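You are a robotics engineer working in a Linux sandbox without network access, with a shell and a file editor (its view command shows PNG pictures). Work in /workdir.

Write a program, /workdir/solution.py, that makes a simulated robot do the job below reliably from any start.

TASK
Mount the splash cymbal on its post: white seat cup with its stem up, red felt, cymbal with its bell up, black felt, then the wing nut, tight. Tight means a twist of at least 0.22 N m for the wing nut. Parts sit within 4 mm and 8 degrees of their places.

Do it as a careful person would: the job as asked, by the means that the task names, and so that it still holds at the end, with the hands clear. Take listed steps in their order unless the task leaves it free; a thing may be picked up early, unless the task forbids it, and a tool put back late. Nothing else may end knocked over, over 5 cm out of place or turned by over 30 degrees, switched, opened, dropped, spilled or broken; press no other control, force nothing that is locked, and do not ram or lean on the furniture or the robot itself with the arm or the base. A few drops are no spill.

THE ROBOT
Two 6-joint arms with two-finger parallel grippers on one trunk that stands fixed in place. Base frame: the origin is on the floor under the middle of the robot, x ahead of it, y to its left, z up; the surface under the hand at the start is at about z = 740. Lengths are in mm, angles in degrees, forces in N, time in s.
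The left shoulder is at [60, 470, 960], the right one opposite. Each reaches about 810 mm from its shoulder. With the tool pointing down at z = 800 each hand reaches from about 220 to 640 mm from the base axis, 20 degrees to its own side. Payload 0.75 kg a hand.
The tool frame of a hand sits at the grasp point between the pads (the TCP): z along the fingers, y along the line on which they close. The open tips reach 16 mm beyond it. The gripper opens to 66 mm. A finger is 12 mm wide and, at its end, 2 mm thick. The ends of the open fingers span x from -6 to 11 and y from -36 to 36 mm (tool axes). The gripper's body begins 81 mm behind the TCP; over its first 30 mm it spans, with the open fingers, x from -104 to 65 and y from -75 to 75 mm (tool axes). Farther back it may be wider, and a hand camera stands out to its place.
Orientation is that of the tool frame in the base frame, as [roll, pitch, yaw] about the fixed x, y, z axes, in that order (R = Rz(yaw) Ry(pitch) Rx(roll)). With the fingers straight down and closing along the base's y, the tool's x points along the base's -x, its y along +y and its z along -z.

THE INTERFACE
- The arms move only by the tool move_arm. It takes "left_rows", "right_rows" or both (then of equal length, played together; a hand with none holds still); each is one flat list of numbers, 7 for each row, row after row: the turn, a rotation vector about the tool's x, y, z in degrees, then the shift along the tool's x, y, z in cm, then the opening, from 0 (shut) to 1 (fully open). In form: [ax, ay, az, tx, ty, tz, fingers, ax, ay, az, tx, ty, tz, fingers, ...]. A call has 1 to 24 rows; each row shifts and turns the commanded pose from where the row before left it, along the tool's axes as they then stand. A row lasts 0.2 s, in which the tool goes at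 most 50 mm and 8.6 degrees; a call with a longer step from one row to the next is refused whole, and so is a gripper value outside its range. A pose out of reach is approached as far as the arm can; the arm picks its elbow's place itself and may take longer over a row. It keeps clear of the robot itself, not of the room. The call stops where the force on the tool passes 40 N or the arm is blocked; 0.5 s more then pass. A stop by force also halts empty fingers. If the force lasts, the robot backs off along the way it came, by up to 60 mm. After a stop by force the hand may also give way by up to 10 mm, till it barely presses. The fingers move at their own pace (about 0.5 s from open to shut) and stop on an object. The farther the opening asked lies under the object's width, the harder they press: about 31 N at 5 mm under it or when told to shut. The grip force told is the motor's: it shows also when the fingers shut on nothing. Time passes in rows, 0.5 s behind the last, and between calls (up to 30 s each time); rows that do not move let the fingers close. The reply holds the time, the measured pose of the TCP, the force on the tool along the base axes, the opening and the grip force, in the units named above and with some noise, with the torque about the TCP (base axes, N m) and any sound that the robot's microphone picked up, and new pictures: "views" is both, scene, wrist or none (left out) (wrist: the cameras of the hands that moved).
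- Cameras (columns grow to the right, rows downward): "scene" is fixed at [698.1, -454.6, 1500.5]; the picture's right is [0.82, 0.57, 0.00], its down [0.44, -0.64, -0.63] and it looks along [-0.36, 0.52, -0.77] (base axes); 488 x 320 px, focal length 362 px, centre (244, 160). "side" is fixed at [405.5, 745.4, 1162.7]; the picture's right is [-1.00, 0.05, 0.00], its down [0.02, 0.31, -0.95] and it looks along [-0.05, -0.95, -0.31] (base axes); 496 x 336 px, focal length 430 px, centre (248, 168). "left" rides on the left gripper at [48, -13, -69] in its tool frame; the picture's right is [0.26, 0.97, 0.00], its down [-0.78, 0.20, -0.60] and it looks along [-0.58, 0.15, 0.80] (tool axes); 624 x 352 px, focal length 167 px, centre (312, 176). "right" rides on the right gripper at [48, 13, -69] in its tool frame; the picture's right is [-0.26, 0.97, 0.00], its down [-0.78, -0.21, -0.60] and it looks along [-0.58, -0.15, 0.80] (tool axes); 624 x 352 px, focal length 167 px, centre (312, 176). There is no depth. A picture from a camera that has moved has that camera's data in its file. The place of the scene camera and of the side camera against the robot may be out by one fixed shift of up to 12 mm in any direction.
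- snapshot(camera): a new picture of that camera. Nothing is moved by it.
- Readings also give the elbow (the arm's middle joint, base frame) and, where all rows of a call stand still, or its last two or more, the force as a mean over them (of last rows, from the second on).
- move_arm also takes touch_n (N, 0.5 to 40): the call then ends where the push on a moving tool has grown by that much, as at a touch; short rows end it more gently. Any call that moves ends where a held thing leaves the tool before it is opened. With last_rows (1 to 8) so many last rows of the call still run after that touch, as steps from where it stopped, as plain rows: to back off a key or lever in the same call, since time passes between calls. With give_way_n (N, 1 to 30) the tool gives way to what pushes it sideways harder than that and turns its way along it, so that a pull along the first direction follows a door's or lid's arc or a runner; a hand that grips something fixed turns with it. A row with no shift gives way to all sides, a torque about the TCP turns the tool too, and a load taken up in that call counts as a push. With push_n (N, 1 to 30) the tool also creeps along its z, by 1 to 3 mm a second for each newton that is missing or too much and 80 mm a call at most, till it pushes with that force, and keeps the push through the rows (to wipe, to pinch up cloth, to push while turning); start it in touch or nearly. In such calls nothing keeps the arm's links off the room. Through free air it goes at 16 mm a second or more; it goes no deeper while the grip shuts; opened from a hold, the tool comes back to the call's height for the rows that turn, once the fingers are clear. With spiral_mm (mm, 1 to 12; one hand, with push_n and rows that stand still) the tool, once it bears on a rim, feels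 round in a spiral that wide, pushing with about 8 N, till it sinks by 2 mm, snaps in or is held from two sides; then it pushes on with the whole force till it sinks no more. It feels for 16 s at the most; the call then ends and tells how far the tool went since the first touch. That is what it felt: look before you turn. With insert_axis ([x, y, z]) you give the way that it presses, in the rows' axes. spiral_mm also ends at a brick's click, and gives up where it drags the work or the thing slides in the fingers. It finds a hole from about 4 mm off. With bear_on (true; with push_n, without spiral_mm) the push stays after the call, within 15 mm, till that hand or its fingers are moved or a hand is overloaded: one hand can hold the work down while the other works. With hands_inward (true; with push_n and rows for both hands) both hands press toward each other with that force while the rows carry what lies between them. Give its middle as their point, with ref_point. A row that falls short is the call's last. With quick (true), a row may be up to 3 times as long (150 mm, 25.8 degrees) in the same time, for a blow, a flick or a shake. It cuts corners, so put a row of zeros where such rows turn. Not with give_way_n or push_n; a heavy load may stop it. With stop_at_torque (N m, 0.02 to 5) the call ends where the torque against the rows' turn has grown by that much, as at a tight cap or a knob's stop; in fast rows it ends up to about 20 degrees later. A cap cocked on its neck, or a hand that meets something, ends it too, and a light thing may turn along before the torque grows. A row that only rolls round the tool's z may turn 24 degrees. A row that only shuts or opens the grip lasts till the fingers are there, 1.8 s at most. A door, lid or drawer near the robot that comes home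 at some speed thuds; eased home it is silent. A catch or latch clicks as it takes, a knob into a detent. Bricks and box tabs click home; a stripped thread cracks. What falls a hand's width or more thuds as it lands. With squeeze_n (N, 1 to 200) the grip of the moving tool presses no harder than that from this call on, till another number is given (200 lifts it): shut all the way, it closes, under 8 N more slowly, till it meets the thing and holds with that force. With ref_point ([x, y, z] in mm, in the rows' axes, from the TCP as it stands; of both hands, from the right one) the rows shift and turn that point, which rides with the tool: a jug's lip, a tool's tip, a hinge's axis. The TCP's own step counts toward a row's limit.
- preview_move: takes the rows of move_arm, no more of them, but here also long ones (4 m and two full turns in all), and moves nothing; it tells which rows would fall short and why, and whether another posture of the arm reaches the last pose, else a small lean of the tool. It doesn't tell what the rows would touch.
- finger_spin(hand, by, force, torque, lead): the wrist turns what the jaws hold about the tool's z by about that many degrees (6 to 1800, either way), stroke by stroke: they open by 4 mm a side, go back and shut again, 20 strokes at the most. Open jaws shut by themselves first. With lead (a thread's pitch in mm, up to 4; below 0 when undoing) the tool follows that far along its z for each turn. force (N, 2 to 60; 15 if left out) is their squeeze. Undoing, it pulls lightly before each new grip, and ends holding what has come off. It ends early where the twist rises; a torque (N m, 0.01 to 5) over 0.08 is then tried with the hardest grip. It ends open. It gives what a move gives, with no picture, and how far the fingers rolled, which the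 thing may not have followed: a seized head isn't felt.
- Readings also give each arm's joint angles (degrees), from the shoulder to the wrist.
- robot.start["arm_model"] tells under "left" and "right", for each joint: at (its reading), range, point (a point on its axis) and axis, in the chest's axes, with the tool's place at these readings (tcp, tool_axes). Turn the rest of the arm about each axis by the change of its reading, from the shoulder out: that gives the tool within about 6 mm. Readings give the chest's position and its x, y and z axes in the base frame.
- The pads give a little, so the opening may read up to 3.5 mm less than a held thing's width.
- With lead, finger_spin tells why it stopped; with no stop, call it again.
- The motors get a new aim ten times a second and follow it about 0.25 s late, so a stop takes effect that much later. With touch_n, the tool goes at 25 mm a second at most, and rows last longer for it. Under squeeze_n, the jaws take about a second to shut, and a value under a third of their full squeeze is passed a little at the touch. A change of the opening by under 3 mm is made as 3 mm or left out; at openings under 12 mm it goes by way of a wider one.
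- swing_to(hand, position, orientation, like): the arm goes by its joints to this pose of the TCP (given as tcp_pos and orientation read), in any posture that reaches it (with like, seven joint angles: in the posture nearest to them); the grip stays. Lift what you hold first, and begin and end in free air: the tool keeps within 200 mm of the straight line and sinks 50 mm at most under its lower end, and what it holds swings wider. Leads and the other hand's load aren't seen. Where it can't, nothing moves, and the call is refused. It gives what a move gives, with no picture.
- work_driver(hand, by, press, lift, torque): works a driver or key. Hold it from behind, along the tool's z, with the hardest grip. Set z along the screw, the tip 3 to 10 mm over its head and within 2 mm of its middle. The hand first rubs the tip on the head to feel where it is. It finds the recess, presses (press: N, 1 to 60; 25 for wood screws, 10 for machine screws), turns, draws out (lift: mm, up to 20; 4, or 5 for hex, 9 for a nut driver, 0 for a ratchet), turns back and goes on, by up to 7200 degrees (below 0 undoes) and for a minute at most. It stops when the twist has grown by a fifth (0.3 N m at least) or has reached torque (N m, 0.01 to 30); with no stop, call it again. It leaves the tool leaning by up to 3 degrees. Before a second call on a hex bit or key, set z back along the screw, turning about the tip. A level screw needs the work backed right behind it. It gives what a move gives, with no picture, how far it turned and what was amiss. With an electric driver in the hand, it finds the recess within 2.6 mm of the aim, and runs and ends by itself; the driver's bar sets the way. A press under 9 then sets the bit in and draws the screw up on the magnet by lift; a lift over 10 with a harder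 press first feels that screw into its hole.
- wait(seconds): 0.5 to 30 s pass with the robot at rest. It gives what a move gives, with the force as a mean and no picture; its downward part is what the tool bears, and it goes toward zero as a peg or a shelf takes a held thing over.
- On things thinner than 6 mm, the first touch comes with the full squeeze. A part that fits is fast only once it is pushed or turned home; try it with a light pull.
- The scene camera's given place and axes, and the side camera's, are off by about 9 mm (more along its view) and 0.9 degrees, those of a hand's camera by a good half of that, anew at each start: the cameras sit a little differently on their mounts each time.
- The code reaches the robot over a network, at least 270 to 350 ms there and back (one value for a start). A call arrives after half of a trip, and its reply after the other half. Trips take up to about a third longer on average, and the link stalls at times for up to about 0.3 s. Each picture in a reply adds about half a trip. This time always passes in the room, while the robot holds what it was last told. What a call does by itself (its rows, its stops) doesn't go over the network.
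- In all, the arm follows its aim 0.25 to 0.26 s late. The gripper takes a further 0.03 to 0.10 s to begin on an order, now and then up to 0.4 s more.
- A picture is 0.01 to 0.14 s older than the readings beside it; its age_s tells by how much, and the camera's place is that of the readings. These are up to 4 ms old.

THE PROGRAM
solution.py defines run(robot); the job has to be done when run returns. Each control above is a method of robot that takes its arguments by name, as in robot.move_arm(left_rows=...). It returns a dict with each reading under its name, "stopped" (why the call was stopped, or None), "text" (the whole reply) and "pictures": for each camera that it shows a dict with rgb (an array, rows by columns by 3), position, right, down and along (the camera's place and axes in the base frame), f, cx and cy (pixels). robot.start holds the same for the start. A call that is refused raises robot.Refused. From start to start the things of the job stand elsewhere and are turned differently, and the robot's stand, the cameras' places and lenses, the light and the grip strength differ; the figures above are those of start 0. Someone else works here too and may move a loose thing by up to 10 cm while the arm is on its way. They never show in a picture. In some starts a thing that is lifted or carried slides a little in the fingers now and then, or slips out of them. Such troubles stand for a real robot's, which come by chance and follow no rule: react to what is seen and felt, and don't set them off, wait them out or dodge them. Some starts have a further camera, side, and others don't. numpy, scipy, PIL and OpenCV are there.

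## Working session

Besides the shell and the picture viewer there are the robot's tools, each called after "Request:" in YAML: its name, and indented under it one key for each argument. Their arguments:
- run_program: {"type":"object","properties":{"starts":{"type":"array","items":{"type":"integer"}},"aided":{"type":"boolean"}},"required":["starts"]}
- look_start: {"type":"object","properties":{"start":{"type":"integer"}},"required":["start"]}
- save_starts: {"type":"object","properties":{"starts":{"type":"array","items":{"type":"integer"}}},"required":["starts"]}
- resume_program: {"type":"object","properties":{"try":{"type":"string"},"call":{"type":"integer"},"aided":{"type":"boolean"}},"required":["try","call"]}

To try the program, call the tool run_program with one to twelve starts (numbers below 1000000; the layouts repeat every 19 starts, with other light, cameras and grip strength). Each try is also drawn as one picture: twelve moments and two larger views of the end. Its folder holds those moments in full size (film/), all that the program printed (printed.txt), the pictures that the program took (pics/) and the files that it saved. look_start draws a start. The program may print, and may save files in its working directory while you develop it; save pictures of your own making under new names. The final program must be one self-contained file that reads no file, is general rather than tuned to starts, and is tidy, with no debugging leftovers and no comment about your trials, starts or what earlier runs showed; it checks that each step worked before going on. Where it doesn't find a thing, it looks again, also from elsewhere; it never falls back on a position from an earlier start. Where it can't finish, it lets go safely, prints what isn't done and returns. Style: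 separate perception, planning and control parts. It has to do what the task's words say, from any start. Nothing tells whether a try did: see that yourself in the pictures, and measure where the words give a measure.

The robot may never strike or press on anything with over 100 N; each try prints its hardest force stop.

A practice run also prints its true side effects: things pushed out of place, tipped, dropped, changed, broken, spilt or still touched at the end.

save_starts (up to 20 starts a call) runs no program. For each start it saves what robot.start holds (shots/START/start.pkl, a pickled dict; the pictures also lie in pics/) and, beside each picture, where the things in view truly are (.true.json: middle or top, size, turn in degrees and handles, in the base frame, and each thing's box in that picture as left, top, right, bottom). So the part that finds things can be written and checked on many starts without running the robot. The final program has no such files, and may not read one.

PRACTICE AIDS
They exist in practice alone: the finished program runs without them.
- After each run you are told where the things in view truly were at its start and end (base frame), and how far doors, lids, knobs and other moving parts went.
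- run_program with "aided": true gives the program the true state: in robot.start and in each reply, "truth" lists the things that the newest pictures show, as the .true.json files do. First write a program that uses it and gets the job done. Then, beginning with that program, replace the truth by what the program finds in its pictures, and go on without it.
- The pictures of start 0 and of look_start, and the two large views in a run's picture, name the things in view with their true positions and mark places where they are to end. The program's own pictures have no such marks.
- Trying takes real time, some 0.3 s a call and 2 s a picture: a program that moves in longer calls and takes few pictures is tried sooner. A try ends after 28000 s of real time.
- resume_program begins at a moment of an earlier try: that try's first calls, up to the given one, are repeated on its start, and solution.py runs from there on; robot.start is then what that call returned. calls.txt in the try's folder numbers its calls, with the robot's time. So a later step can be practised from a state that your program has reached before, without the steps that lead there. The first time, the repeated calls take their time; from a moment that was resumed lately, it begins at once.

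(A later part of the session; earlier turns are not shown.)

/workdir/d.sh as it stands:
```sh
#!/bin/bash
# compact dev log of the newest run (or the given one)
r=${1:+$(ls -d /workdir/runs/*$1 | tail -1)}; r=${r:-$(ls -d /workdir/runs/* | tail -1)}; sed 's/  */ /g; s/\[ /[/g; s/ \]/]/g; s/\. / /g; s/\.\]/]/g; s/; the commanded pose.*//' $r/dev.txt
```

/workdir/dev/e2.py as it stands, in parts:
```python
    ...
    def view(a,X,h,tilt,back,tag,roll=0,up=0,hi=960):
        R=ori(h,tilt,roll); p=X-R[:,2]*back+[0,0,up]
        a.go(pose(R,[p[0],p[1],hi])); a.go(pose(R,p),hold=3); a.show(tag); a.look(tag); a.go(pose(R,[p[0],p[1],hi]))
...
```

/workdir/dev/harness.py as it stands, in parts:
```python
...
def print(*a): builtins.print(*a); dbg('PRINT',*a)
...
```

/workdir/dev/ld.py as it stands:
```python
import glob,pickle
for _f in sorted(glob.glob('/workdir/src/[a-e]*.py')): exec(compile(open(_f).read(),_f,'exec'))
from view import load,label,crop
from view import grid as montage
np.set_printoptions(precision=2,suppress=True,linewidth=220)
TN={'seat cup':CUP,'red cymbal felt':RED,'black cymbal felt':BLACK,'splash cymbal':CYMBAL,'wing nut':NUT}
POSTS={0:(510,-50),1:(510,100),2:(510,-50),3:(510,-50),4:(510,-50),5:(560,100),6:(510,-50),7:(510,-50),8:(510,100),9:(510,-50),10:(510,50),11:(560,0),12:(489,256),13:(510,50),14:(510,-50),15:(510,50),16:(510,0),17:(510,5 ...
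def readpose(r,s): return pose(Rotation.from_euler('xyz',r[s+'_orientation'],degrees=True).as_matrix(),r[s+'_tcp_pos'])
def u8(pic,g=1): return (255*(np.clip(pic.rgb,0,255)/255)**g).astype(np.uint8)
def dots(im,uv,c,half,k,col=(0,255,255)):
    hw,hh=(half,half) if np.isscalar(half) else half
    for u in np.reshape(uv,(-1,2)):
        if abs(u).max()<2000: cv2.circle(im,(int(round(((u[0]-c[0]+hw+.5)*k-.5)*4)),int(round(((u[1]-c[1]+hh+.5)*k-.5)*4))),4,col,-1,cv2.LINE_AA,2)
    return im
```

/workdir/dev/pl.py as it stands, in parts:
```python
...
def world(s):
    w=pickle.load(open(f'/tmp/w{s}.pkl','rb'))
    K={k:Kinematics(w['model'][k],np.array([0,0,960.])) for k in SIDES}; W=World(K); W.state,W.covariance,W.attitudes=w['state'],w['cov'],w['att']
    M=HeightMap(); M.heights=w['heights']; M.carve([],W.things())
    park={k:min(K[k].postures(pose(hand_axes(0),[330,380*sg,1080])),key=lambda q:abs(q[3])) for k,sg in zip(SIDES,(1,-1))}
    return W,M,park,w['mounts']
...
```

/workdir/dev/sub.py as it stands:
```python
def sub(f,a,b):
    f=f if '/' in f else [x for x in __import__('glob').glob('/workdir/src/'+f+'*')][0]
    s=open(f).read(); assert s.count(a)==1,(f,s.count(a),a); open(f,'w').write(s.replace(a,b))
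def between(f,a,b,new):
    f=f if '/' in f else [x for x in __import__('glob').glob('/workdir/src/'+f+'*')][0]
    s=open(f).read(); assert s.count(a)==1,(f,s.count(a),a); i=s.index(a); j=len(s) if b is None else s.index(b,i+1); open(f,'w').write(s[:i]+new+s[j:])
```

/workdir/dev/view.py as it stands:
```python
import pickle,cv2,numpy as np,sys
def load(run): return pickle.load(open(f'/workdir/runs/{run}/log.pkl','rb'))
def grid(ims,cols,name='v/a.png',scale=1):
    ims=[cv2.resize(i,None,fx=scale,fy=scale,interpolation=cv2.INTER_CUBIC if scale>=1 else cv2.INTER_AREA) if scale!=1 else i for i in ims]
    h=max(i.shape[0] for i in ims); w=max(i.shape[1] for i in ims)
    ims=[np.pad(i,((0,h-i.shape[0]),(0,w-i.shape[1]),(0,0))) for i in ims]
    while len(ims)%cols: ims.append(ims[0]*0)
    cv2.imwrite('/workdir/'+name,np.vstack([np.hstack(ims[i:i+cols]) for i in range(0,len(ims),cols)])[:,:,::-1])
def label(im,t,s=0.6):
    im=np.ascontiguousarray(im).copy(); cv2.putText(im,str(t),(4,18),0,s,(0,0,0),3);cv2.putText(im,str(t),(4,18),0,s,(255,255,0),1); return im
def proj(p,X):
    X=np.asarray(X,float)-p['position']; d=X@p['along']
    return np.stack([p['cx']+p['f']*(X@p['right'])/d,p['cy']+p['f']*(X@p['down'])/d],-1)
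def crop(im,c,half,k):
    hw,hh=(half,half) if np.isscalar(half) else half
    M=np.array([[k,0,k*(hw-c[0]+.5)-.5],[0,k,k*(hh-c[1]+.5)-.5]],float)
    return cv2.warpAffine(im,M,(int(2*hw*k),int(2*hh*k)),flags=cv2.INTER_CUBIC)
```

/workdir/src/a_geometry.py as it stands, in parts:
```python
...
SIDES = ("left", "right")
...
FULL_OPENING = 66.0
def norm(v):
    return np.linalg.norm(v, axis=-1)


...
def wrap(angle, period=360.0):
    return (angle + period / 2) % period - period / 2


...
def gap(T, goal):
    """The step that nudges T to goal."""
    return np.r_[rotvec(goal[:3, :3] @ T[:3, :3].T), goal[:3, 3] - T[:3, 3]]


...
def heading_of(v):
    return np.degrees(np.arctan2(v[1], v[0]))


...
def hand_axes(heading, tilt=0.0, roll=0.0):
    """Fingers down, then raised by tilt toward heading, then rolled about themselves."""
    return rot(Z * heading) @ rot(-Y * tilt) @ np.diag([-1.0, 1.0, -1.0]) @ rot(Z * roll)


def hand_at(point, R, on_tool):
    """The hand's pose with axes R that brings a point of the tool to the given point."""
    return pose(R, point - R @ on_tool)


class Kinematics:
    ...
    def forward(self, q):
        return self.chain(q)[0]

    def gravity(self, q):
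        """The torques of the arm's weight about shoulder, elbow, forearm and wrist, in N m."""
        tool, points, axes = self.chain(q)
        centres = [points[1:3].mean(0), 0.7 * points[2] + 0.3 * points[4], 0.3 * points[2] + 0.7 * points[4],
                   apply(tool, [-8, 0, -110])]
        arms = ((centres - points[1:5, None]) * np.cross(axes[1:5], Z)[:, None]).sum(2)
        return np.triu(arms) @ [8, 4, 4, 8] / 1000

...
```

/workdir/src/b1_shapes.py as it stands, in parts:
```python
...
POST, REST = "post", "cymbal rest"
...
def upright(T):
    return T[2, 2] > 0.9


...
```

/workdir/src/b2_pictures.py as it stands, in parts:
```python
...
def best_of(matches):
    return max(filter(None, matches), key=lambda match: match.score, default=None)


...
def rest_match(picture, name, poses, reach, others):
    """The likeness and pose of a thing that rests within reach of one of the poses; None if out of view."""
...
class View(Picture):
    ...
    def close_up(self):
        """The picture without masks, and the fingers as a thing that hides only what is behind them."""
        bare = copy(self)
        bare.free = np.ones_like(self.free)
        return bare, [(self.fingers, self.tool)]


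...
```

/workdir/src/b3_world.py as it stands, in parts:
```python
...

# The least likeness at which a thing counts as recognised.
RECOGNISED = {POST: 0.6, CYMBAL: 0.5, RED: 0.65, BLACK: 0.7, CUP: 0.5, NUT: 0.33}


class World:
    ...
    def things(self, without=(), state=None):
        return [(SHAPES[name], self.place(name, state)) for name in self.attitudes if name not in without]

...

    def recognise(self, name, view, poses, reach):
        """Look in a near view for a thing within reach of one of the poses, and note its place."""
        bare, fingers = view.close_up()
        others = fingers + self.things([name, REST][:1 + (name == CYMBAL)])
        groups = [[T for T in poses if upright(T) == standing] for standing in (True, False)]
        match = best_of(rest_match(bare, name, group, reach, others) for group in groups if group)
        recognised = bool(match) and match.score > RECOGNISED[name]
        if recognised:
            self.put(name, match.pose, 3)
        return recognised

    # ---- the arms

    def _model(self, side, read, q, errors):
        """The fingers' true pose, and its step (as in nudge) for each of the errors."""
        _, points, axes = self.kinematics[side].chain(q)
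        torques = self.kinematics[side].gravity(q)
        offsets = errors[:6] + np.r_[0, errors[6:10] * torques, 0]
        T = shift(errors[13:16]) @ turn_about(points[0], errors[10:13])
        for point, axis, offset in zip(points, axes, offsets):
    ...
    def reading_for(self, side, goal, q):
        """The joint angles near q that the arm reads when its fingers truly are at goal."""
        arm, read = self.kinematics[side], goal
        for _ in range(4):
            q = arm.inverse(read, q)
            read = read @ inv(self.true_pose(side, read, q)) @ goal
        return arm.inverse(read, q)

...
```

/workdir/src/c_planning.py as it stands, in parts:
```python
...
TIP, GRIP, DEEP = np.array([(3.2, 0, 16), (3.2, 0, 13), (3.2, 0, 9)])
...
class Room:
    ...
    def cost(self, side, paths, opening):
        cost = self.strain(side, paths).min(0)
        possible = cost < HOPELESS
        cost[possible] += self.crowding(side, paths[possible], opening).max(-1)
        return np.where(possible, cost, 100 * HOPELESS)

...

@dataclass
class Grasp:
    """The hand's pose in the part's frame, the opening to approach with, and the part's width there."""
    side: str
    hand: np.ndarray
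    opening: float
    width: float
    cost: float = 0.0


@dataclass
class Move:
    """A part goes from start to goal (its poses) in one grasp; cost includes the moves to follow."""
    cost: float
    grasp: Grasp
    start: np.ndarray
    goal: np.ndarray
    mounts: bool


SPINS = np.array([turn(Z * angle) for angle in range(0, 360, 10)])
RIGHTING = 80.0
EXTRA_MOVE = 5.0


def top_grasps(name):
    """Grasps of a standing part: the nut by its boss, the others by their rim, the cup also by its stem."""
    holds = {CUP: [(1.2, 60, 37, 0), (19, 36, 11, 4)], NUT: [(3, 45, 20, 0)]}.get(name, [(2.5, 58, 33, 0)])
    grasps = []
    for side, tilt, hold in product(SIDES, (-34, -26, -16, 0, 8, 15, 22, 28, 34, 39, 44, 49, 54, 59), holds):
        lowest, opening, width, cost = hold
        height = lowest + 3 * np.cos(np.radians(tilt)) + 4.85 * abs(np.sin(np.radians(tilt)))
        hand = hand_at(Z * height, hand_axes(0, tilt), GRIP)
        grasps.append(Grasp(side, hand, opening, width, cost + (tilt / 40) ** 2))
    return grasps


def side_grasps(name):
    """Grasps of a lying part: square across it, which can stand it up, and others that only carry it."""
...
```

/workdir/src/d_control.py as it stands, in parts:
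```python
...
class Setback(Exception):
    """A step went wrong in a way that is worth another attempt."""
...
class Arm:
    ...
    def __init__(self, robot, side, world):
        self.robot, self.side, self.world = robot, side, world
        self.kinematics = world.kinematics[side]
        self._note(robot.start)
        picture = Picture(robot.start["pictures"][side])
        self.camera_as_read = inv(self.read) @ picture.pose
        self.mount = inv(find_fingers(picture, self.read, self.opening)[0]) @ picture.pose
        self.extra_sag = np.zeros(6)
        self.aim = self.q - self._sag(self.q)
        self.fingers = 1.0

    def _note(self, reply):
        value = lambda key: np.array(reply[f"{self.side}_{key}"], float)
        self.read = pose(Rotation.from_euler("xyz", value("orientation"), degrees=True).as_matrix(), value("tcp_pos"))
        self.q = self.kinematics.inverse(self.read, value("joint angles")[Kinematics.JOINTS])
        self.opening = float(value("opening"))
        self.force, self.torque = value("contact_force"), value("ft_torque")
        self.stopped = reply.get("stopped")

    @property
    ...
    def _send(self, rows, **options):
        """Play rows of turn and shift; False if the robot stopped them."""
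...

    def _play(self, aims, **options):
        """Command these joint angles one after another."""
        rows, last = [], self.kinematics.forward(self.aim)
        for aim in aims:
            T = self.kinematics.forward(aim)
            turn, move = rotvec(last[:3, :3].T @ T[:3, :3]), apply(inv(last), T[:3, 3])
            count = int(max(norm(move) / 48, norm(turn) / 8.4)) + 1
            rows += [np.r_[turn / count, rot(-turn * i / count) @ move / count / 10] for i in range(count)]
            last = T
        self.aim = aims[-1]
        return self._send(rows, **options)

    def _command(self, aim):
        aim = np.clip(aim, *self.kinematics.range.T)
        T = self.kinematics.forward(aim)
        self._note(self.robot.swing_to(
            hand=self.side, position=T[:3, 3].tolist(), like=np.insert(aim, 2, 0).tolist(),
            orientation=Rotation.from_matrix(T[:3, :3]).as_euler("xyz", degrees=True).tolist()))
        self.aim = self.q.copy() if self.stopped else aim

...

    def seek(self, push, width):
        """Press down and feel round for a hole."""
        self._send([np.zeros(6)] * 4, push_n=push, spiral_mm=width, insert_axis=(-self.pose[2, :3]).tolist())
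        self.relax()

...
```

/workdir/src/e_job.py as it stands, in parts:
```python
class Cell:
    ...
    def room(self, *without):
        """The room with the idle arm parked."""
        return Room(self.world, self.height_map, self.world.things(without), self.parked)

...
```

```bash
cd /workdir; ./d.sh 029_start0 | awk -F'[# ]' '$2>=199 && $2<=266' | grep -v " look " | cut -c1-170; echo ....;  ./d.sh 029_start0 | awk -F'[# ]' '$2>=350' | grep -E "PRINT|move|settle" | tail -22| cut -c1-170
```

```text
#199 onpost black felt 0.86 [-0.8 -0.3 0.4] y-0 t2 true [509 -50 838] y7 t0 z92
#199 STEP wing nut fasten
#199 PLAN wing nut right 0 w20 t15 h102 at [373.1 -180.7] -> post t15 h40
#202 recognise wing nut [0.62] [373.2 -180.8 752.5] y101 t0 true [375 -180 753] y-79 t0 z0
#204 recognise wing nut [0.72] [373.3 -180.8 752.5] y101 t0 true [375 -180 753] y-79 t0 z0
#206 recognise wing nut [0.49] [373.2 -180.9 752.5] y101 t0 true [375 -180 753] y-79 t0 z0
#208 settle [1.1 2.5 2.5] [-1.2 0.4 -1.4]
#209 move r contact [373.4 -180.8 760.2] miss [0.1 0.1 0 0.1 0.4 -0.4] F [-2.8 -2.5 1.5]
#210 grip 20.2
#212 hand wing nut 0.63 d [0.9 0.2 0.5 0.8 -0.3 0.7] [372.3 -181.1 791.2] y100 t1 true [374 -180 791] y-79 t0 z39 op 20.2
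#216 hand wing nut 0.61 d [-1.3 -0.4 -0.5 -0.6 0.2 0.8] [507.7 -48.3 880.8] y41 t2 true [508 -49 882] y-139 t1 z129 op 20.2
#217 move r [507.2 -51.5 880.1] miss [-0.1 0.6 0.2 -1.3 -1.2 -4.6] F [-6.8 -5.3 -0.7]
#218 move r [510.2 -50.5 890.5] miss [-0.1 -0.5 -0.3 1.6 -0.2 5.8] F [4 4.1 -1.7]
#219 settle [-1.3 -1.2 -4.6] [-1.3 -0.7 -3.5]
#220 move r contact [509.2 -48.2 878.8] miss [0.7 -0.6 -0 0.6 2.2 4.1] F [1.3 0.7 0.9]
#221 ! move_arm stopped in row 4 (right hand): it sank and bears again, or is held from two sides; the com the right tool went since the first touch: [-0.8, -3.0, -6.2]
#222 seek [509.1 -50.3 872.7]
#223 hand wing nut 0.65 d [2 0.2 -0.3 -2.3 -0.9 2.9] [512.1 -48.6 861.7] y40 t2 true [510 -50 865] y-140 t0 z112 op 20.2
#225 hand wing nut 0.59 d [-0.9 -3.6 -0.1 -1 0.2 1] [508.2 -48.7 885.5] y40 t4 true [506 -51 890] y-140 t2 z136 op 20.2
#227 move r contact [505.9 -50 878.7] miss [0.2 0.1 -0.2 -0.4 1.9 0.9] F [1.8 1.6 1.8]
#228 ! move_arm stopped in row 4 (right hand): it sank and bears again, or is held from two sides; the com the right tool went since the first touch: [3.2, -1.3, -6.9]
#229 seek [510.2 -50 871.5]
#230 hand wing nut 0.69 d [0.8 0.9 -0 0.4 -0.1 -1.7] [512.1 -48.5 861.1] y41 t0 true [510 -50 864] y-139 t0 z111 op 20.2
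#232 hand wing nut 0.67 d [-0.8 1.1 0.2 1.8 0.7 -2.1] [507.3 -50.9 887.2] y40 t1 true [507 -51 889] y-140 t0 z136 op 20.2
#234 move r [509.2 -51.8 880] miss [-0.3 0.1 0.1 -1.6 -0.8 -4.6] F [6.2 6.6 -0.5]
#235 settle [0.5 1.1 2.2] [-1.9 -0.3 -3]
#236 move r contact [510.4 -50.2 876.6] miss [0.3 0.3 -0.1 -0.4 0.8 2.1] F [1.7 0.4 3.4]
#237 ! move_arm stopped in row 4 (right hand): it sank and bears again, or is held from two sides; the com the right tool went since the first touch: [-0.6, 0.0, -5.6]
#238 seek [509.5 -50.2 872.5]
#239 hand wing nut 0.69 d [0.7 -0.1 -0.2 -1.8 -0.7 2.3] [511.9 -48.8 862.6] y40 t0 true [510 -50 866] y-140 t0 z113 op 20.2
#241 hand wing nut 0.71 d [-0.7 0.9 0.3 2 0.7 -2.4] [506.9 -51.6 887.7] y40 t2 true [507 -52 889] y-140 t1 z136 op 20.2
#243 move r contact [509 -47.8 878.8] miss [0.4 -0.2 -0.2 0.8 0.7 4.4] F [1 1.1 2.7]
#244 ! move_arm stopped in row 4 (right hand): it sank and bears again, or is held from two sides; the com the right tool went since the first touch: [0.2, -3.7, -6.4]
#245 seek [508.9 -50.9 871]
#246 hand wing nut 0.67 d [1.5 -1.3 -0.2 -2.3 -0.8 2.7] [511.9 -48.5 860.9] y40 t3 true [510 -50 864] y-139 t0 z112 op 20.2
#248 hand wing nut 0.56 d [-2.1 -4.4 -0.1 -2.2 0.4 2.5] [511.1 -48.6 885.7] y40 t5 true [508 -51 891] y-140 t3 z137 op 20.2
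#250 settle [1.3 -0.8 1.4] [-0.7 0.6 0.3]
#251 move r contact [502 -51.4 881.9] miss [-0 0.1 0.2 -0.9 1.2 3] F [7.2 7.1 0.2]
#252 ! move_arm stopped in row 4 (right hand): it sank and bears again, or is held from two sides; the com the right tool went since the first touch: [-8.2, 3.6, -5.8]
#253 seek [495.4 -45.9 878.3]
#254 hand wing nut 0.64 d [1 3.2 0.3 2.4 -0 -2.7] [497.4 -44.4 868.1] y40 t1 true [496 -46 872] y-140 t4 z117 op 20.2
#256 hand wing nut 0.65 d [-1.3 -1.4 -0.2 -1.1 0.3 1.2] [508.2 -48 883] y41 t2 true [506 -50 887] y-140 t4 z133 op 20.2
#257 move r [504.2 -56.4 880.6] miss [-0.8 1.1 0 -1.9 -1.8 -6.9] F [-5.5 -5.7 -1.5]
#259 settle [-1.9 -1.8 -6.9] [-0.2 2.5 2.2]
#260 move r contact [506.3 -54.3 877.9] miss [0.2 -0 -0 0.2 0.4 0.5] F [2.7 4 8.3]
#261 ! move_arm stopped in row 4 (right hand): it sank and bears again, or is held from two sides; the com the right tool went since the first touch: [3.4, 3.8, -6.8]
#262 seek [509.8 -50.4 871.2]
#263 hand wing nut 0.63 d [2 0 -0 0.9 -0.5 -1.4] [511.6 -49.1 861.3] y40 t2 true [510 -50 864] y-140 t0 z112 op 20.2
#263 PRINT wing nut: it would not go onto the rod; trying again
....
#464 move r contact [507.8 -49.6 879.2] miss [-0.1 0.2 -0 -0.4 0.4 -0.2] F [-7.3 -8.1 -0.1] M 0.07 op 45.7
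#469 move r contact [506.4 -49.8 873] miss [-0 -0 0.1 -0.2 0.2 -0.4] F [-3.3 -5.2 0.6] M 0.04 op 20.2
#474 move r contact [507.7 -49.8 879] miss [-0.1 -0.3 0.2 -0.4 0.2 0.2] F [-4.7 -4.7 0] M 0.09 op 45.7
#477 settle [0.1 -0.4 -1.5] [0.1 -0.4 -1.5]
#479 move r contact [506.1 -49.5 872.7] miss [-0.1 0.1 -0 -0.5 0.4 -0.6] F [-5.2 -6.5 -0.4] M 0.07 op 20.2
#484 move r contact [508.1 -49.7 877.7] miss [-0.2 -0.1 0.2 -0 0.3 -0.9] F [-6 -6.4 -0.2] M 0.1 op 45.7
#489 move r contact [506.4 -49.6 872.3] miss [-0.1 0.1 0.1 -0.2 0.3 -0.2] F [-4.3 -5.3 0.5] M 0.07 op 20.2
#494 move r contact [508.6 -49.9 877.8] miss [-0.1 -0.4 0.2 0.4 0.1 0.1] F [-3.6 -5.2 -0.5] M 0.05 op 45.7
#499 move r contact [506.9 -49.6 871.5] miss [-0.1 -0.2 0.3 0.3 0.2 0.3] F [-3.4 -6.4 0.2] M 0.08 op 20.2
#504 move r contact [508.4 -49.8 876.4] miss [-0.1 -0 0 0.2 0.2 -0.7] F [-4 -5.9 -0.6] M 0.05 op 45.7
#509 move r contact [506 -49.7 870.6] miss [-0.1 0.3 -0.1 -0.6 0.1 -0.4] F [-5.1 -5.8 -0.3] M 0.1 op 20.2
#514 move r contact [507.8 -49.5 876.6] miss [-0.1 0.3 -0.5 -0.4 0.5 0.2] F [-7.5 -8.2 0.7] M 0.08 op 45.7
#519 move r contact [505.6 -49.5 869.8] miss [-0.1 0.3 -0.2 -1 0.4 -0.4] F [-7.3 -6.7 -0.2] M 0.04 op 20.2
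#524 move r contact [508.9 -50.4 875.6] miss [-0.3 0.3 0.4 0.4 0.1 0.1] F [3.8 4.1 0.1] M 0.06 op 45.7
#525 move r contact [508.7 -50.4 875.5] miss [-0 0.1 -0.2 0.4 -0.1 0] F [4.5 2.7 -2.3] M 0.04 op 45.7
#526 move r contact [508.7 -50.1 875.2] miss [-0.1 0.1 -0.4 0.5 0.1 -0.4] F [-4.6 -5.8 0.2] M 0.07 op 45.7
#527 move r contact [508.6 -50.1 875] miss [-0.1 -0.1 0 0.5 -0.2 -0.5] F [-2.9 -4.6 -0.3] M 0.06 op 45.7
#532 move r contact [506.9 -49.5 870.4] miss [-0 0 0 0.3 0.3 -0.2] F [-3.7 -4.4 0] M 0.06 op 20.2
#537 move r contact [508.5 -50.3 874.7] miss [-0.4 0.2 0.5 0 0.1 -0.6] F [2.1 1.8 -0.4] M 0.07 op 45.7
#538 move r contact [507.9 -50.4 874.8] miss [-0.3 0.3 0.1 -0.4 -0 -0.5] F [-1.9 -0.2 -11.9] M 0.04 op 45.7
#539 move r contact [508.1 -49.9 874.7] miss [-0.3 0.2 -0.6 -0.1 0.2 -0.6] F [-7.3 -6.9 -0.9] M 0.01 op 45.7
#540 move r contact [508.1 -49.7 874.6] miss [-0.2 0.1 -0.3 -0.1 0.3 -0.8] F [-7 -7 1.1] M 0.05 op 45.7
```

```bash
cd /workdir; ./d.sh 029_start2 | awk -F'[# ]' '$2>=118 && $2<=140' | cut -c1-170; cat > dev/sg2.py <<'E'
from ld import *
import sys
for run in sys.argv[1:]:
    L=load(run)
    for side in SIDES:
        S=[s for s in L['sags'] if s[1]==side]
        if len(S)<15: continue
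        kind=np.array([s[0]=='swing_to' for s in S]); d=np.array([s[2] for s in S]); tr=np.array([s[3] for s in S]); g=np.array([s[4] for s in S]); ex=np.array([s[5] for s in S])
        print(run,side,len(S),'extra range',ex.min(0),ex.max(0))
        for j in (0,1,2):
          for k in (True,False):
            ok=(abs(tr[:,j])>1)&(kind==k)
            if ok.sum()<8: continue
            sg=np.sign(tr[ok,j]); t=g[ok,j-1] if j else 0*sg; y=d[ok,j]
            A=np.c_[y*0+1,t,sg,t*sg] if j else np.c_[y*0+1,sg]
            c=np.linalg.lstsq(A,y,rcond=None)[0]; tm=t.mean()
            print('   j',j,'swing' if k else 'rows ',ok.sum(),c,'sd %.2f'%np.std(y-A@c), *(('at t=%.1f sag %.2f fr %.2f'%(tm,c[0]+c[1]*tm,-c[2]-c[3]*tm),) if j else ()))
E
cd dev; python sg2.py 029_start1 029_start2 029_start4 029_start6
```

```text
#118 look r [392 -308 800] corr [-0.1 -0.1 0.1] PB
#118 hand red felt 0.81 d [-3.1 -2.8 -2.2 1.7 0.5 1.4] [389.2 -315.8 787] y71 t4 true [389 -317 788] y41 t0 z42 op 34.1
#122 look r [500 -50 889] corr [-0.4 0.6 0.4] P
#122 hand red felt 0.77 d [0.4 -1.7 -0.8 -0.4 -0.2 0.2] [508.5 -47.6 875.5] y-169 t2 true [508 -50 876] y160 t4 z129 op 34.1
#124 settle [1.3 -0.1 2.4] [0.1 0 0]
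#125 move r contact [500.2 -50.6 863.7] miss [0.2 -0.2 -0.3 -1.2 -0.7 -2.1] F [-0.1 0.4 0.6]
#126 look r [499 -52 864] corr [-0.1 0 -0] P
#126 hand red felt 0.73 d [0.1 0.6 -0.5 0.1 0 -0] [507.8 -49.6 850.8] y-170 t1 true [508 -52 851] y159 t5 z103 op 34.1
#127 move r contact [500.7 -50 859.1] miss [-0.1 -0.5 0 -0.7 -0.2 2.2] F [-6.4 -6.1 2.8]
#128 move r contact [500.9 -49.7 838.9] miss [0.1 -0.3 -0.3 -0.5 0.1 1.4] F [1.9 3.1 3.5]
#131 look r [496 -57 902] corr [0.1 0 -0.1] PBc
#131 onpost red felt 0.90 [0.5 -2.1 6] y-2 t2 true [510 -50 824] y161 t0 z78
#131 PRINT red felt: it does not sit on the post; trying again
#138 look l [505 -20 892] corr [0.4 0.2 0.3] Pc
#138 onpost red felt 0.87 [-0.7 0.9 1.4] y-1 t1 true [510 -50 824] y161 t0 z78
#138 STEP cymbal mount_cymbal
#138 route 3
029_start1 left 139 extra range [-0.1  -1.23 -0.43 -0.35 -0.41 -0.35] [0.32 0.39 0.58 0.28 0.41 0.28]
   j 0 swing 28 [ 0.   -0.18] sd 0.07
   j 0 rows  52 [-0.01 -0.14] sd 0.09
   j 1 swing 33 [ 0.26  0.16 -0.59 -0.09] sd 0.13 at t=6.8 sag 1.36 fr 1.21
   j 1 rows  76 [ 0.19  0.15 -0.64 -0.07] sd 0.43 at t=8.4 sag 1.46 fr 1.22
   j 2 swing 33 [ 0.34 -0.   -0.28 -0.06] sd 0.24 at t=3.6 sag 0.33 fr 0.48
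   j 2 rows  78 [ 0.27  0.05 -0.4  -0.02] sd 0.39 at t=3.4 sag 0.43 fr 0.47
029_start1 right 31 extra range [-0.01 -0.17 -0.23 -0.35 -0.29 -0.33] [0.09 0.18 0.22 0.33 0.28 0.46]
   j 0 swing 17 [ 0.   -0.14] sd 0.06
   j 1 swing 17 [ 0.15  0.15 -0.73 -0.04] sd 0.24 at t=5.9 sag 1.03 fr 0.98
   j 1 rows  12 [ 0.49  0.14 -0.36 -0.12] sd 0.17 at t=7.8 sag 1.57 fr 1.28
   j 2 swing 17 [ 0.23  0.03 -0.46  0.  ] sd 0.22 at t=3.6 sag 0.35 fr 0.45
   j 2 rows  8 [ 0.28  0.06  0.2  -0.11] sd 0.11 at t=3.2 sag 0.47 fr 0.15
029_start2 left 33 extra range [-0.04 -0.06 -0.13 -0.11 -0.04 -0.16] [0.2  0.09 0.25 0.19 0.55 0.08]
   j 0 swing 23 [ 0.08 -0.22] sd 0.12
   j 1 swing 25 [ 0.13  0.17 -0.56 -0.08] sd 0.09 at t=6.3 sag 1.22 fr 1.09
   j 1 rows  8 [-0.1   0.21  0.11 -0.18] sd 0.08 at t=6.9 sag 1.38 fr 1.11
   j 2 swing 25 [-0.7   0.27  0.73 -0.33] sd 0.16 at t=3.7 sag 0.29 fr 0.48
029_start2 right 180 extra range [-0.44 -1.38 -0.67 -0.32 -0.45 -0.6 ] [1.2  0.26 1.01 1.37 0.76 0.58]
   j 0 swing 35 [-0.   -0.15] sd 0.09
   j 0 rows  58 [-0.01 -0.24] sd 0.56
   j 1 swing 47 [ 0.18  0.17 -0.56 -0.09] sd 0.11 at t=6.1 sag 1.22 fr 1.13
   j 1 rows  73 [ 0.9   0.04 -1.04 -0.01] sd 0.49 at t=8.3 sag 1.25 fr 1.15
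   j 2 swing 45 [-0.92  0.35  0.95 -0.42] sd 0.21 at t=3.6 sag 0.34 fr 0.58
   j 2 rows  76 [-6.99  1.98 -7.68  1.84] sd 0.38 at t=3.7 sag 0.40 fr 0.80
029_start4 right 52 extra range [-0.09 -0.1  -0.16 -0.09 -0.09 -0.24] [0.1  0.19 0.22 0.28 0.28 0.1 ]
   j 0 swing 37 [ 0.01 -0.18] sd 0.08
   j 1 swing 36 [-0.17  0.22 -0.88 -0.05] sd 0.10 at t=6.0 sag 1.16 fr 1.20
   j 2 swing 36 [-0.4   0.22 -1.06  0.16] sd 0.14 at t=3.3 sag 0.33 fr 0.53
029_start6 left 23 extra range [-0.   -0.1  -0.14 -0.1  -0.08 -0.13] [0.11 0.18 0.19 0.09 0.25 0.09]
   j 0 swing 19 [ 0.05 -0.2 ] sd 0.09
   j 1 swing 23 [ 0.19  0.17 -0.63 -0.09] sd 0.09 at t=6.0 sag 1.24 fr 1.18
   j 2 swing 23 [-0.18  0.13  0.21 -0.19] sd 0.15 at t=3.7 sag 0.31 fr 0.51
029_start6 right 139 extra range [-0.09 -0.26 -0.98 -0.26 -0.2  -0.2 ] [0.19 0.44 0.31 0.36 0.94 0.34]
   j 0 swing 52 [ 0.01 -0.22] sd 0.09
   j 1 swing 75 [-0.08  0.22 -0.81 -0.04] sd 0.48 at t=6.1 sag 1.22 fr 1.07
   j 1 rows  48 [ 0.7   0.1  -0.34 -0.12] sd 0.23 at t=7.5 sag 1.47 fr 1.21
   j 2 swing 72 [ 0.24  0.02 -0.79  0.11] sd 0.25 at t=3.3 sag 0.30 fr 0.41
   j 2 rows  41 [ 0.33 -0.03  0.33 -0.28] sd 0.36 at t=3.1 sag 0.24 fr 0.53
```

```bash
cd /workdir; cp -r src /tmp/src_ctx5; cat dev/sub.py; python - <<'E'
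import sys; sys.path.insert(0,'dev')
from sub import *
# ---- control
sub('d','''        self.extra_sag = np.zeros(6)
        self.aim = self.q - self._sag(self.q)
''','''        self.trim, self.lead, self.target = np.zeros(6), np.zeros(6), self.q
        self.aim = self.q - self._sag(self.q)
''')
sub('d','''        self.force, self.torque = value("contact_force"), value("ft_torque")
        self.stopped = reply.get("stopped")
''','''        self.twist = value("ft_torque") @ self.read[:3, 2]
        self.stopped = reply.get("stopped")
''')
between('d','    def _command(self, aim):','    def _command(self, aim):','''    def _track(self, path, **options):
        """Bring the joints through these angles, with the aims ahead of them by their friction."""
        lead, aims = np.clip((self.aim + self._sag(self.q) - self.q) / self._friction(self.q), -1, 1), []
        for before, q in zip([self.q, *path], path):
            lead = np.clip(lead + (q - before) / 0.06, -1, 1)
            aims.append(np.clip(q - self._sag(q) + lead * self._friction(q), *self.kinematics.range.T))
        self.lead, self.target = lead, path[-1]
        return self._play(aims, **options)

''') if False else None
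s=open('src/d_control.py').read()
a=s.index('    def _command(self, aim):')
s=s[:a]+'''    def _track(self, path):
        """Bring the joints through these angles, with their aims ahead of them by their friction."""
        lead, aims = np.clip((self.aim + self._sag(self.q) - self.q) / self._friction(self.q), -1, 1), []
        for before, q in zip([self.q, *path], path):
            lead = np.clip(lead + (q - before) / 0.06, -1, 1)
            aims.append(np.clip(q - self._sag(q) + lead * self._friction(q), *self.kinematics.range.T))
        self.lead, self.target = lead, path[-1]
        return self._play(aims)

    def _command(self, aim):
        aim = np.clip(aim, *self.kinematics.range.T)
        T = self.kinematics.forward(aim)
        self._note(self.robot.swing_to(
            hand=self.side, position=T[:3, 3].tolist(), like=np.insert(aim, 2, 0).tolist(),
            orientation=Rotation.from_matrix(T[:3, :3]).as_euler("xyz", degrees=True).tolist()))
        self.aim = self.q.copy() if self.stopped else aim

    def _sag(self, q):
        shoulder, elbow = self.kinematics.gravity(q)[:2]
        return self.trim + [0, 0.15 + 0.17 * shoulder, 0.1 * elbow, 0, 0, 0]

    def _friction(self, q):
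        """By how much friction makes the joints trail their aims."""
        return np.array([0.17, 0.6 + 0.075 * abs(self.kinematics.gravity(q)[0]), 0.45, 0.2, 0.25, 0.22])

    def relax(self):
        """Stay here and press on nothing."""
        self._command(self.q - self._sag(self.q))

    def swing(self, q):
        """Go through free air to the joint angles q, straight in the joints; a refused swing is halved."""
        travel, self.trim = q - self.q, np.zeros(6)
        try:
            self._command(q - self._sag(q) + self._friction(q) * np.tanh(travel / 0.1))
        except self.robot.Refused:
            if abs(travel).max() < 8:
                raise Setback("a swing was refused") from None
            self.swing(q - travel / 2)
            self.swing(q)
        if self.stopped:
            raise Setback(self.stopped)

    def line(self, goal, pace=12.0, free=True):
        """Go straight to the goal, by about pace mm a row; False if stopped, which in free air is a setback."""
        step, path = gap(self.pose, goal), [self.q]
        count = int(max(norm(step[3:]), 3 * norm(step[:3])) / pace) + 1
        for T in between(self.pose, goal, np.arange(1, count + 1) / count):
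            path.append(self.world.reading_for(self.side, T, path[-1]))
        if not self._track(path[1:]) and free:
            raise Setback(self.stopped)
        return not self.stopped

    def settle(self, goal, tolerance=1.5):
        """After a line through free air, come to the goal anew, allowing for what the joints were off."""
        for _ in range(2):
            if not self.stopped and norm(gap(self.pose, goal)[3:]) > tolerance:
                self.trim = np.clip(self.trim + self.q - self.target, -0.7, 0.7)
                q = self.world.reading_for(self.side, goal, self.q)
                self._track([q - back * self.lead for back in (0.3, 0.3, 0.3, 0.15, 0, 0)])

    def roll(self, angle, pace=20.0, **options):
        """Turn the hand about its fingers, by pace degrees a row; False if stopped."""
        count = int(np.ceil(abs(angle) / pace))
        self.aim = self.aim + self.kinematics.signs * [0, 0, 0, 0, 0, angle]
        return self._send([np.r_[Z * angle / count, 0, 0, 0] for _ in range(count)], **options)

'''+s[s.index('    def seek(self'):]
s=s.replace('''    def _play(self, aims, **options):''','''    def _play(self, aims):''').replace('''        return self._send(rows, **options)

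    def _track''','''        return self._send(rows)

    def _track''')
open('src/d_control.py','w').write(s)

# ---- planning
s=open('src/c_planning.py').read()
s=s[:s.index('@dataclass\nclass Orbit')]+'''@dataclass
class Fork:
    """The fingers stand on either side of the nut's boss and push its wings round as the hand rolls."""
    side: str
    heading: float
    tilt: float

    OPENING, PIVOT, LAST_ROLL = 32.0, 15.0, 155.0

    def hand(self, nut, roll, lift=0.0):
        """The hand that rolls about a point between the wings of the nut (its pose)."""
        tilt = np.radians(abs(self.tilt))
        depth = (self.PIVOT - 4 - self.OPENING / 2 * np.sin(tilt)) / np.cos(tilt)
        return hand_at(nut[:3, 3] + Z * (self.PIVOT + lift), hand_axes(self.heading, self.tilt, roll), Z * (TIP[2] - depth))

    def roll(self, T):
        """The roll at which the hand's x axis lies along that of the pose T."""
        return heading_of(T[:3, 0] @ hand_axes(self.heading, self.tilt))

    def first_roll(self, nut):
        """The roll at which the fingers can close in just behind the wings."""
        return self.LAST_ROLL - 210 + wrap(self.roll(nut) + 20 - self.LAST_ROLL + 210, 180)

    def sweep(self, nut):
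        return [self.hand(nut, 0, 45)] + [self.hand(nut, roll) for roll in (0, -75, -145, -75, 0, 75, self.LAST_ROLL)]


def plan_forks(nut, room):
    """The most upright fork for each arm that reaches the nut, the better one first."""
    options = []
    for side in SIDES:
        heading = heading_of(nut[:3, 3] - room.world.kinematics[side].shoulder)
        forks = [Fork(side, heading, tilt) for tilt in range(0, 42)]
        costs = room.cost(side, np.array([fork.sweep(nut) for fork in forks]), FULL_OPENING) + np.arange(42) / 2
        options.append((costs.min(), forks[np.argmin(costs)]))
    options.sort(key=lambda option: option[0])
    return [fork for cost, fork in options if cost < options[0][0] + 10]
'''
open('src/c_planning.py','w').write(s)

# ---- world
sub('b3','''# The least likeness at which a thing counts as recognised.
RECOGNISED = {POST: 0.6, CYMBAL: 0.5, RED: 0.65, BLACK: 0.7, CUP: 0.5, NUT: 0.33}
''','''# The least likeness at which a thing counts as recognised, and at which nothing else could pass for it.
RECOGNISED = {POST: 0.6, CYMBAL: 0.5, RED: 0.65, BLACK: 0.7, CUP: 0.5, NUT: 0.33}
CERTAIN = {**RECOGNISED, NUT: 0.48}
''')
s=open('src/b3_world.py').read()
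a=s.index('    def recognise('); b=s.index('    # ---- the arms')
s=s[:a]+'''    def match(self, name, view, poses, reach):
        """The best match in a near view for a thing within reach of one of the poses; None if out of view."""
        bare, fingers = view.close_up()
        others = fingers + self.things([name, REST][:1 + (name == CYMBAL)])
        groups = [[T for T in poses if upright(T) == standing] for standing in (True, False)]
        return best_of(rest_match(bare, name, group, reach, others) for group in groups if group)

'''+s[b:]
open('src/b3_world.py','w').write(s)
E
sed -n '/def _play/,/def _track/p' src/d_control.py
```

```text
def sub(f,a,b):
    f=f if '/' in f else [x for x in __import__('glob').glob('/workdir/src/'+f+'*')][0]
    s=open(f).read(); assert s.count(a)==1,(f,s.count(a),a); open(f,'w').write(s.replace(a,b))
def between(f,a,b,new):
    f=f if '/' in f else [x for x in __import__('glob').glob('/workdir/src/'+f+'*')][0]
    s=open(f).read(); assert s.count(a)==1,(f,s.count(a),a); i=s.index(a); j=len(s) if b is None else s.index(b,i+1); open(f,'w').write(s[:i]+new+s[j:])
    def _play(self, aims):
        """Command these joint angles one after another."""
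        rows, last = [], self.kinematics.forward(self.aim)
        for aim in aims:
            T = self.kinematics.forward(aim)
            turn, move = rotvec(last[:3, :3].T @ T[:3, :3]), apply(inv(last), T[:3, 3])
            count = int(max(norm(move) / 48, norm(turn) / 8.4)) + 1
            rows += [np.r_[turn / count, rot(-turn * i / count) @ move / count / 10] for i in range(count)]
            last = T
        self.aim = aims[-1]
        return self._send(rows)

    def _track(self, path):
```

```bash
cd /workdir; python - <<'E'
import pickle,numpy as np
for run in ('029_start1','029_start2','029_start6','026_start0','026_start5'):
    L=pickle.load(open(f'runs/{run}/log.pkl','rb')); C=L['calls']
    for i,(n,k,r) in enumerate(C):
        if k.get('squeeze_n')==8:
            s='left' if 'left_rows' in k else 'right'
            print(run,i,[(c[2].get(s+'_opening'),c[2].get(s+'_grip_force')) for c in C[i:i+22] if s+'_opening' in c[2]])
E
./d.sh 029_start6 | grep -A26 "STEP cymbal" | cut -c1-160 | head -40
```

```text
029_start1 131 [(15.4, 8.2), (2.2, 7.6), (1.6, 29.4), (1.6, 29.0), (1.6, 28.7), (1.6, 29.0), (1.6, 28.8), (1.6, 29.3), (1.6, 29.0), (1.6, 29.0), (1.6, 28.6), (48.1, 0.1), (48.1, 0.1), (48.1, 0.1), (48.1, 0.0), (48.1, 0.0)]
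029_start2 159 [(13.9, 7.0), (1.9, 7.3), (1.4, 25.1), (1.7, 25.1), (1.7, 24.9), (1.7, 25.5), (1.7, 25.1), (1.7, 24.5), (1.7, 25.3), (1.7, 24.9), (1.4, 25.2), (48.2, 0.2), (48.2, 0.1), (48.2, 0.1), (48.2, 0.0), (48.2, 0.1)]
029_start6 164 [(15.6, 8.1), (1.5, 10.0), (1.1, 32.0), (1.1, 32.0), (1.1, 32.3), (1.1, 32.0), (1.1, 31.8), (1.1, 32.0), (1.1, 32.1), (1.1, 32.0), (1.1, 32.1), (47.9, 0.0), (47.9, 0.2), (47.9, 0.0), (47.9, 0.1), (47.9, 0.0)]
026_start5 150 [(15.4, 7.9), (1.9, 5.2), (1.4, 33.1), (1.4, 33.0), (1.4, 32.8), (1.4, 33.0), (1.4, 32.8), (1.4, 32.6), (1.4, 33.0), (1.4, 33.4), (1.4, 33.2), (47.8, 0.0), (47.8, 0.0), (47.8, 0.0), (47.8, 0.0), (47.8, 0.1)]
#143 STEP cymbal mount_cymbal
#147 look l [387 -11 830] corr [0.4 -0.4 -0.4] PYBCR
#147 recognise black felt [0.94, 0.48] [392.6 -20 746] y0 t0 true [392 -21 746] y133 t0 z0
#148 route 3
#153 look r [382 -270 848] corr [-0.2 -0.4 -0.3] PB
#153 recognise wing nut [0.48, 0.29] [385.1 -252.4 752.5] y1 t0 true [384 -252 753] y1 t0 z0
#153 PLAN cymbal right 90 50 45 8
#153 PLAN cymbal right -90 75 65 3
#156 look r [333 53 963] corr [-0.8 1.1 0.3] PYBCR
#156 recognise cymbal [0.94] [391.4 103.6 793.8] y-0 t0 true [391 102 794] y-91 t0 z44
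#159 look r [315 9 905] corr [0.1 -0.9 -0.5] PYCR
#161 look r [321 14 817] corr [0.8 0.4 -0] PYBC
#163 look r [328 24 794] corr [0.1 -0.1 0] PYB
#163 settle [0 1.4 0.7] [0 1.4 0.7]
#164 move r contact [356 54.9 792.4] miss [0 0 -0.4 0.4 -0.9 -0.8] F [-0.5 -3 1.8]
#165 grip 15.6
#166 move r contact [353.9 53.8 810.4] miss [-0 -0.4 -0.1 -1.1 -1.3 0.2] F [0.7 0.6 2.7]
#167 grip 1.1
#168 move r [354.7 51.5 913.4] miss [-0.7 0.2 -0.1 -0.2 -3.5 -4.6] F [1.3 4 -4.4]
#169 move r [470.6 -94.3 913.8] miss [-0.2 0.3 -0 -0.3 0.2 -4.2] F [2.9 3.7 -3.3]
#171 look l [492 66 961] corr [0.4 0.4 0.2] PCR
#171 cymbal 0.89 d [0.3 0.9 0 -0.1 0.4 2.9] [511.7 -48.4 909.4] y45 t11 true [510 -50 909] y-95 t11 z138
#173 look l [493 65 962] corr [-0 -0.1 -0] P
#173 cymbal 0.80 d [-0.1 0.1 -0 0.3 0.6 -1.3] [512.1 -52.2 860.9] y45 t11 true [510 -53 861] y-95 t11 z90
#175 move r contact [470.4 -97.1 844.5] miss [0.3 0.1 -0.5 1.7 -0.2 0.3] F [-1.5 -2.2 0.8]
#176 look l [493 65 962] corr [-0 -0 0] P
#176 cymbal 0.86 d [0.3 0.2 -0 -0 0.5 0.5] [512.3 -50.5 839.5] y45 t11 true [511 -52 839] y-95 t11 z68
```

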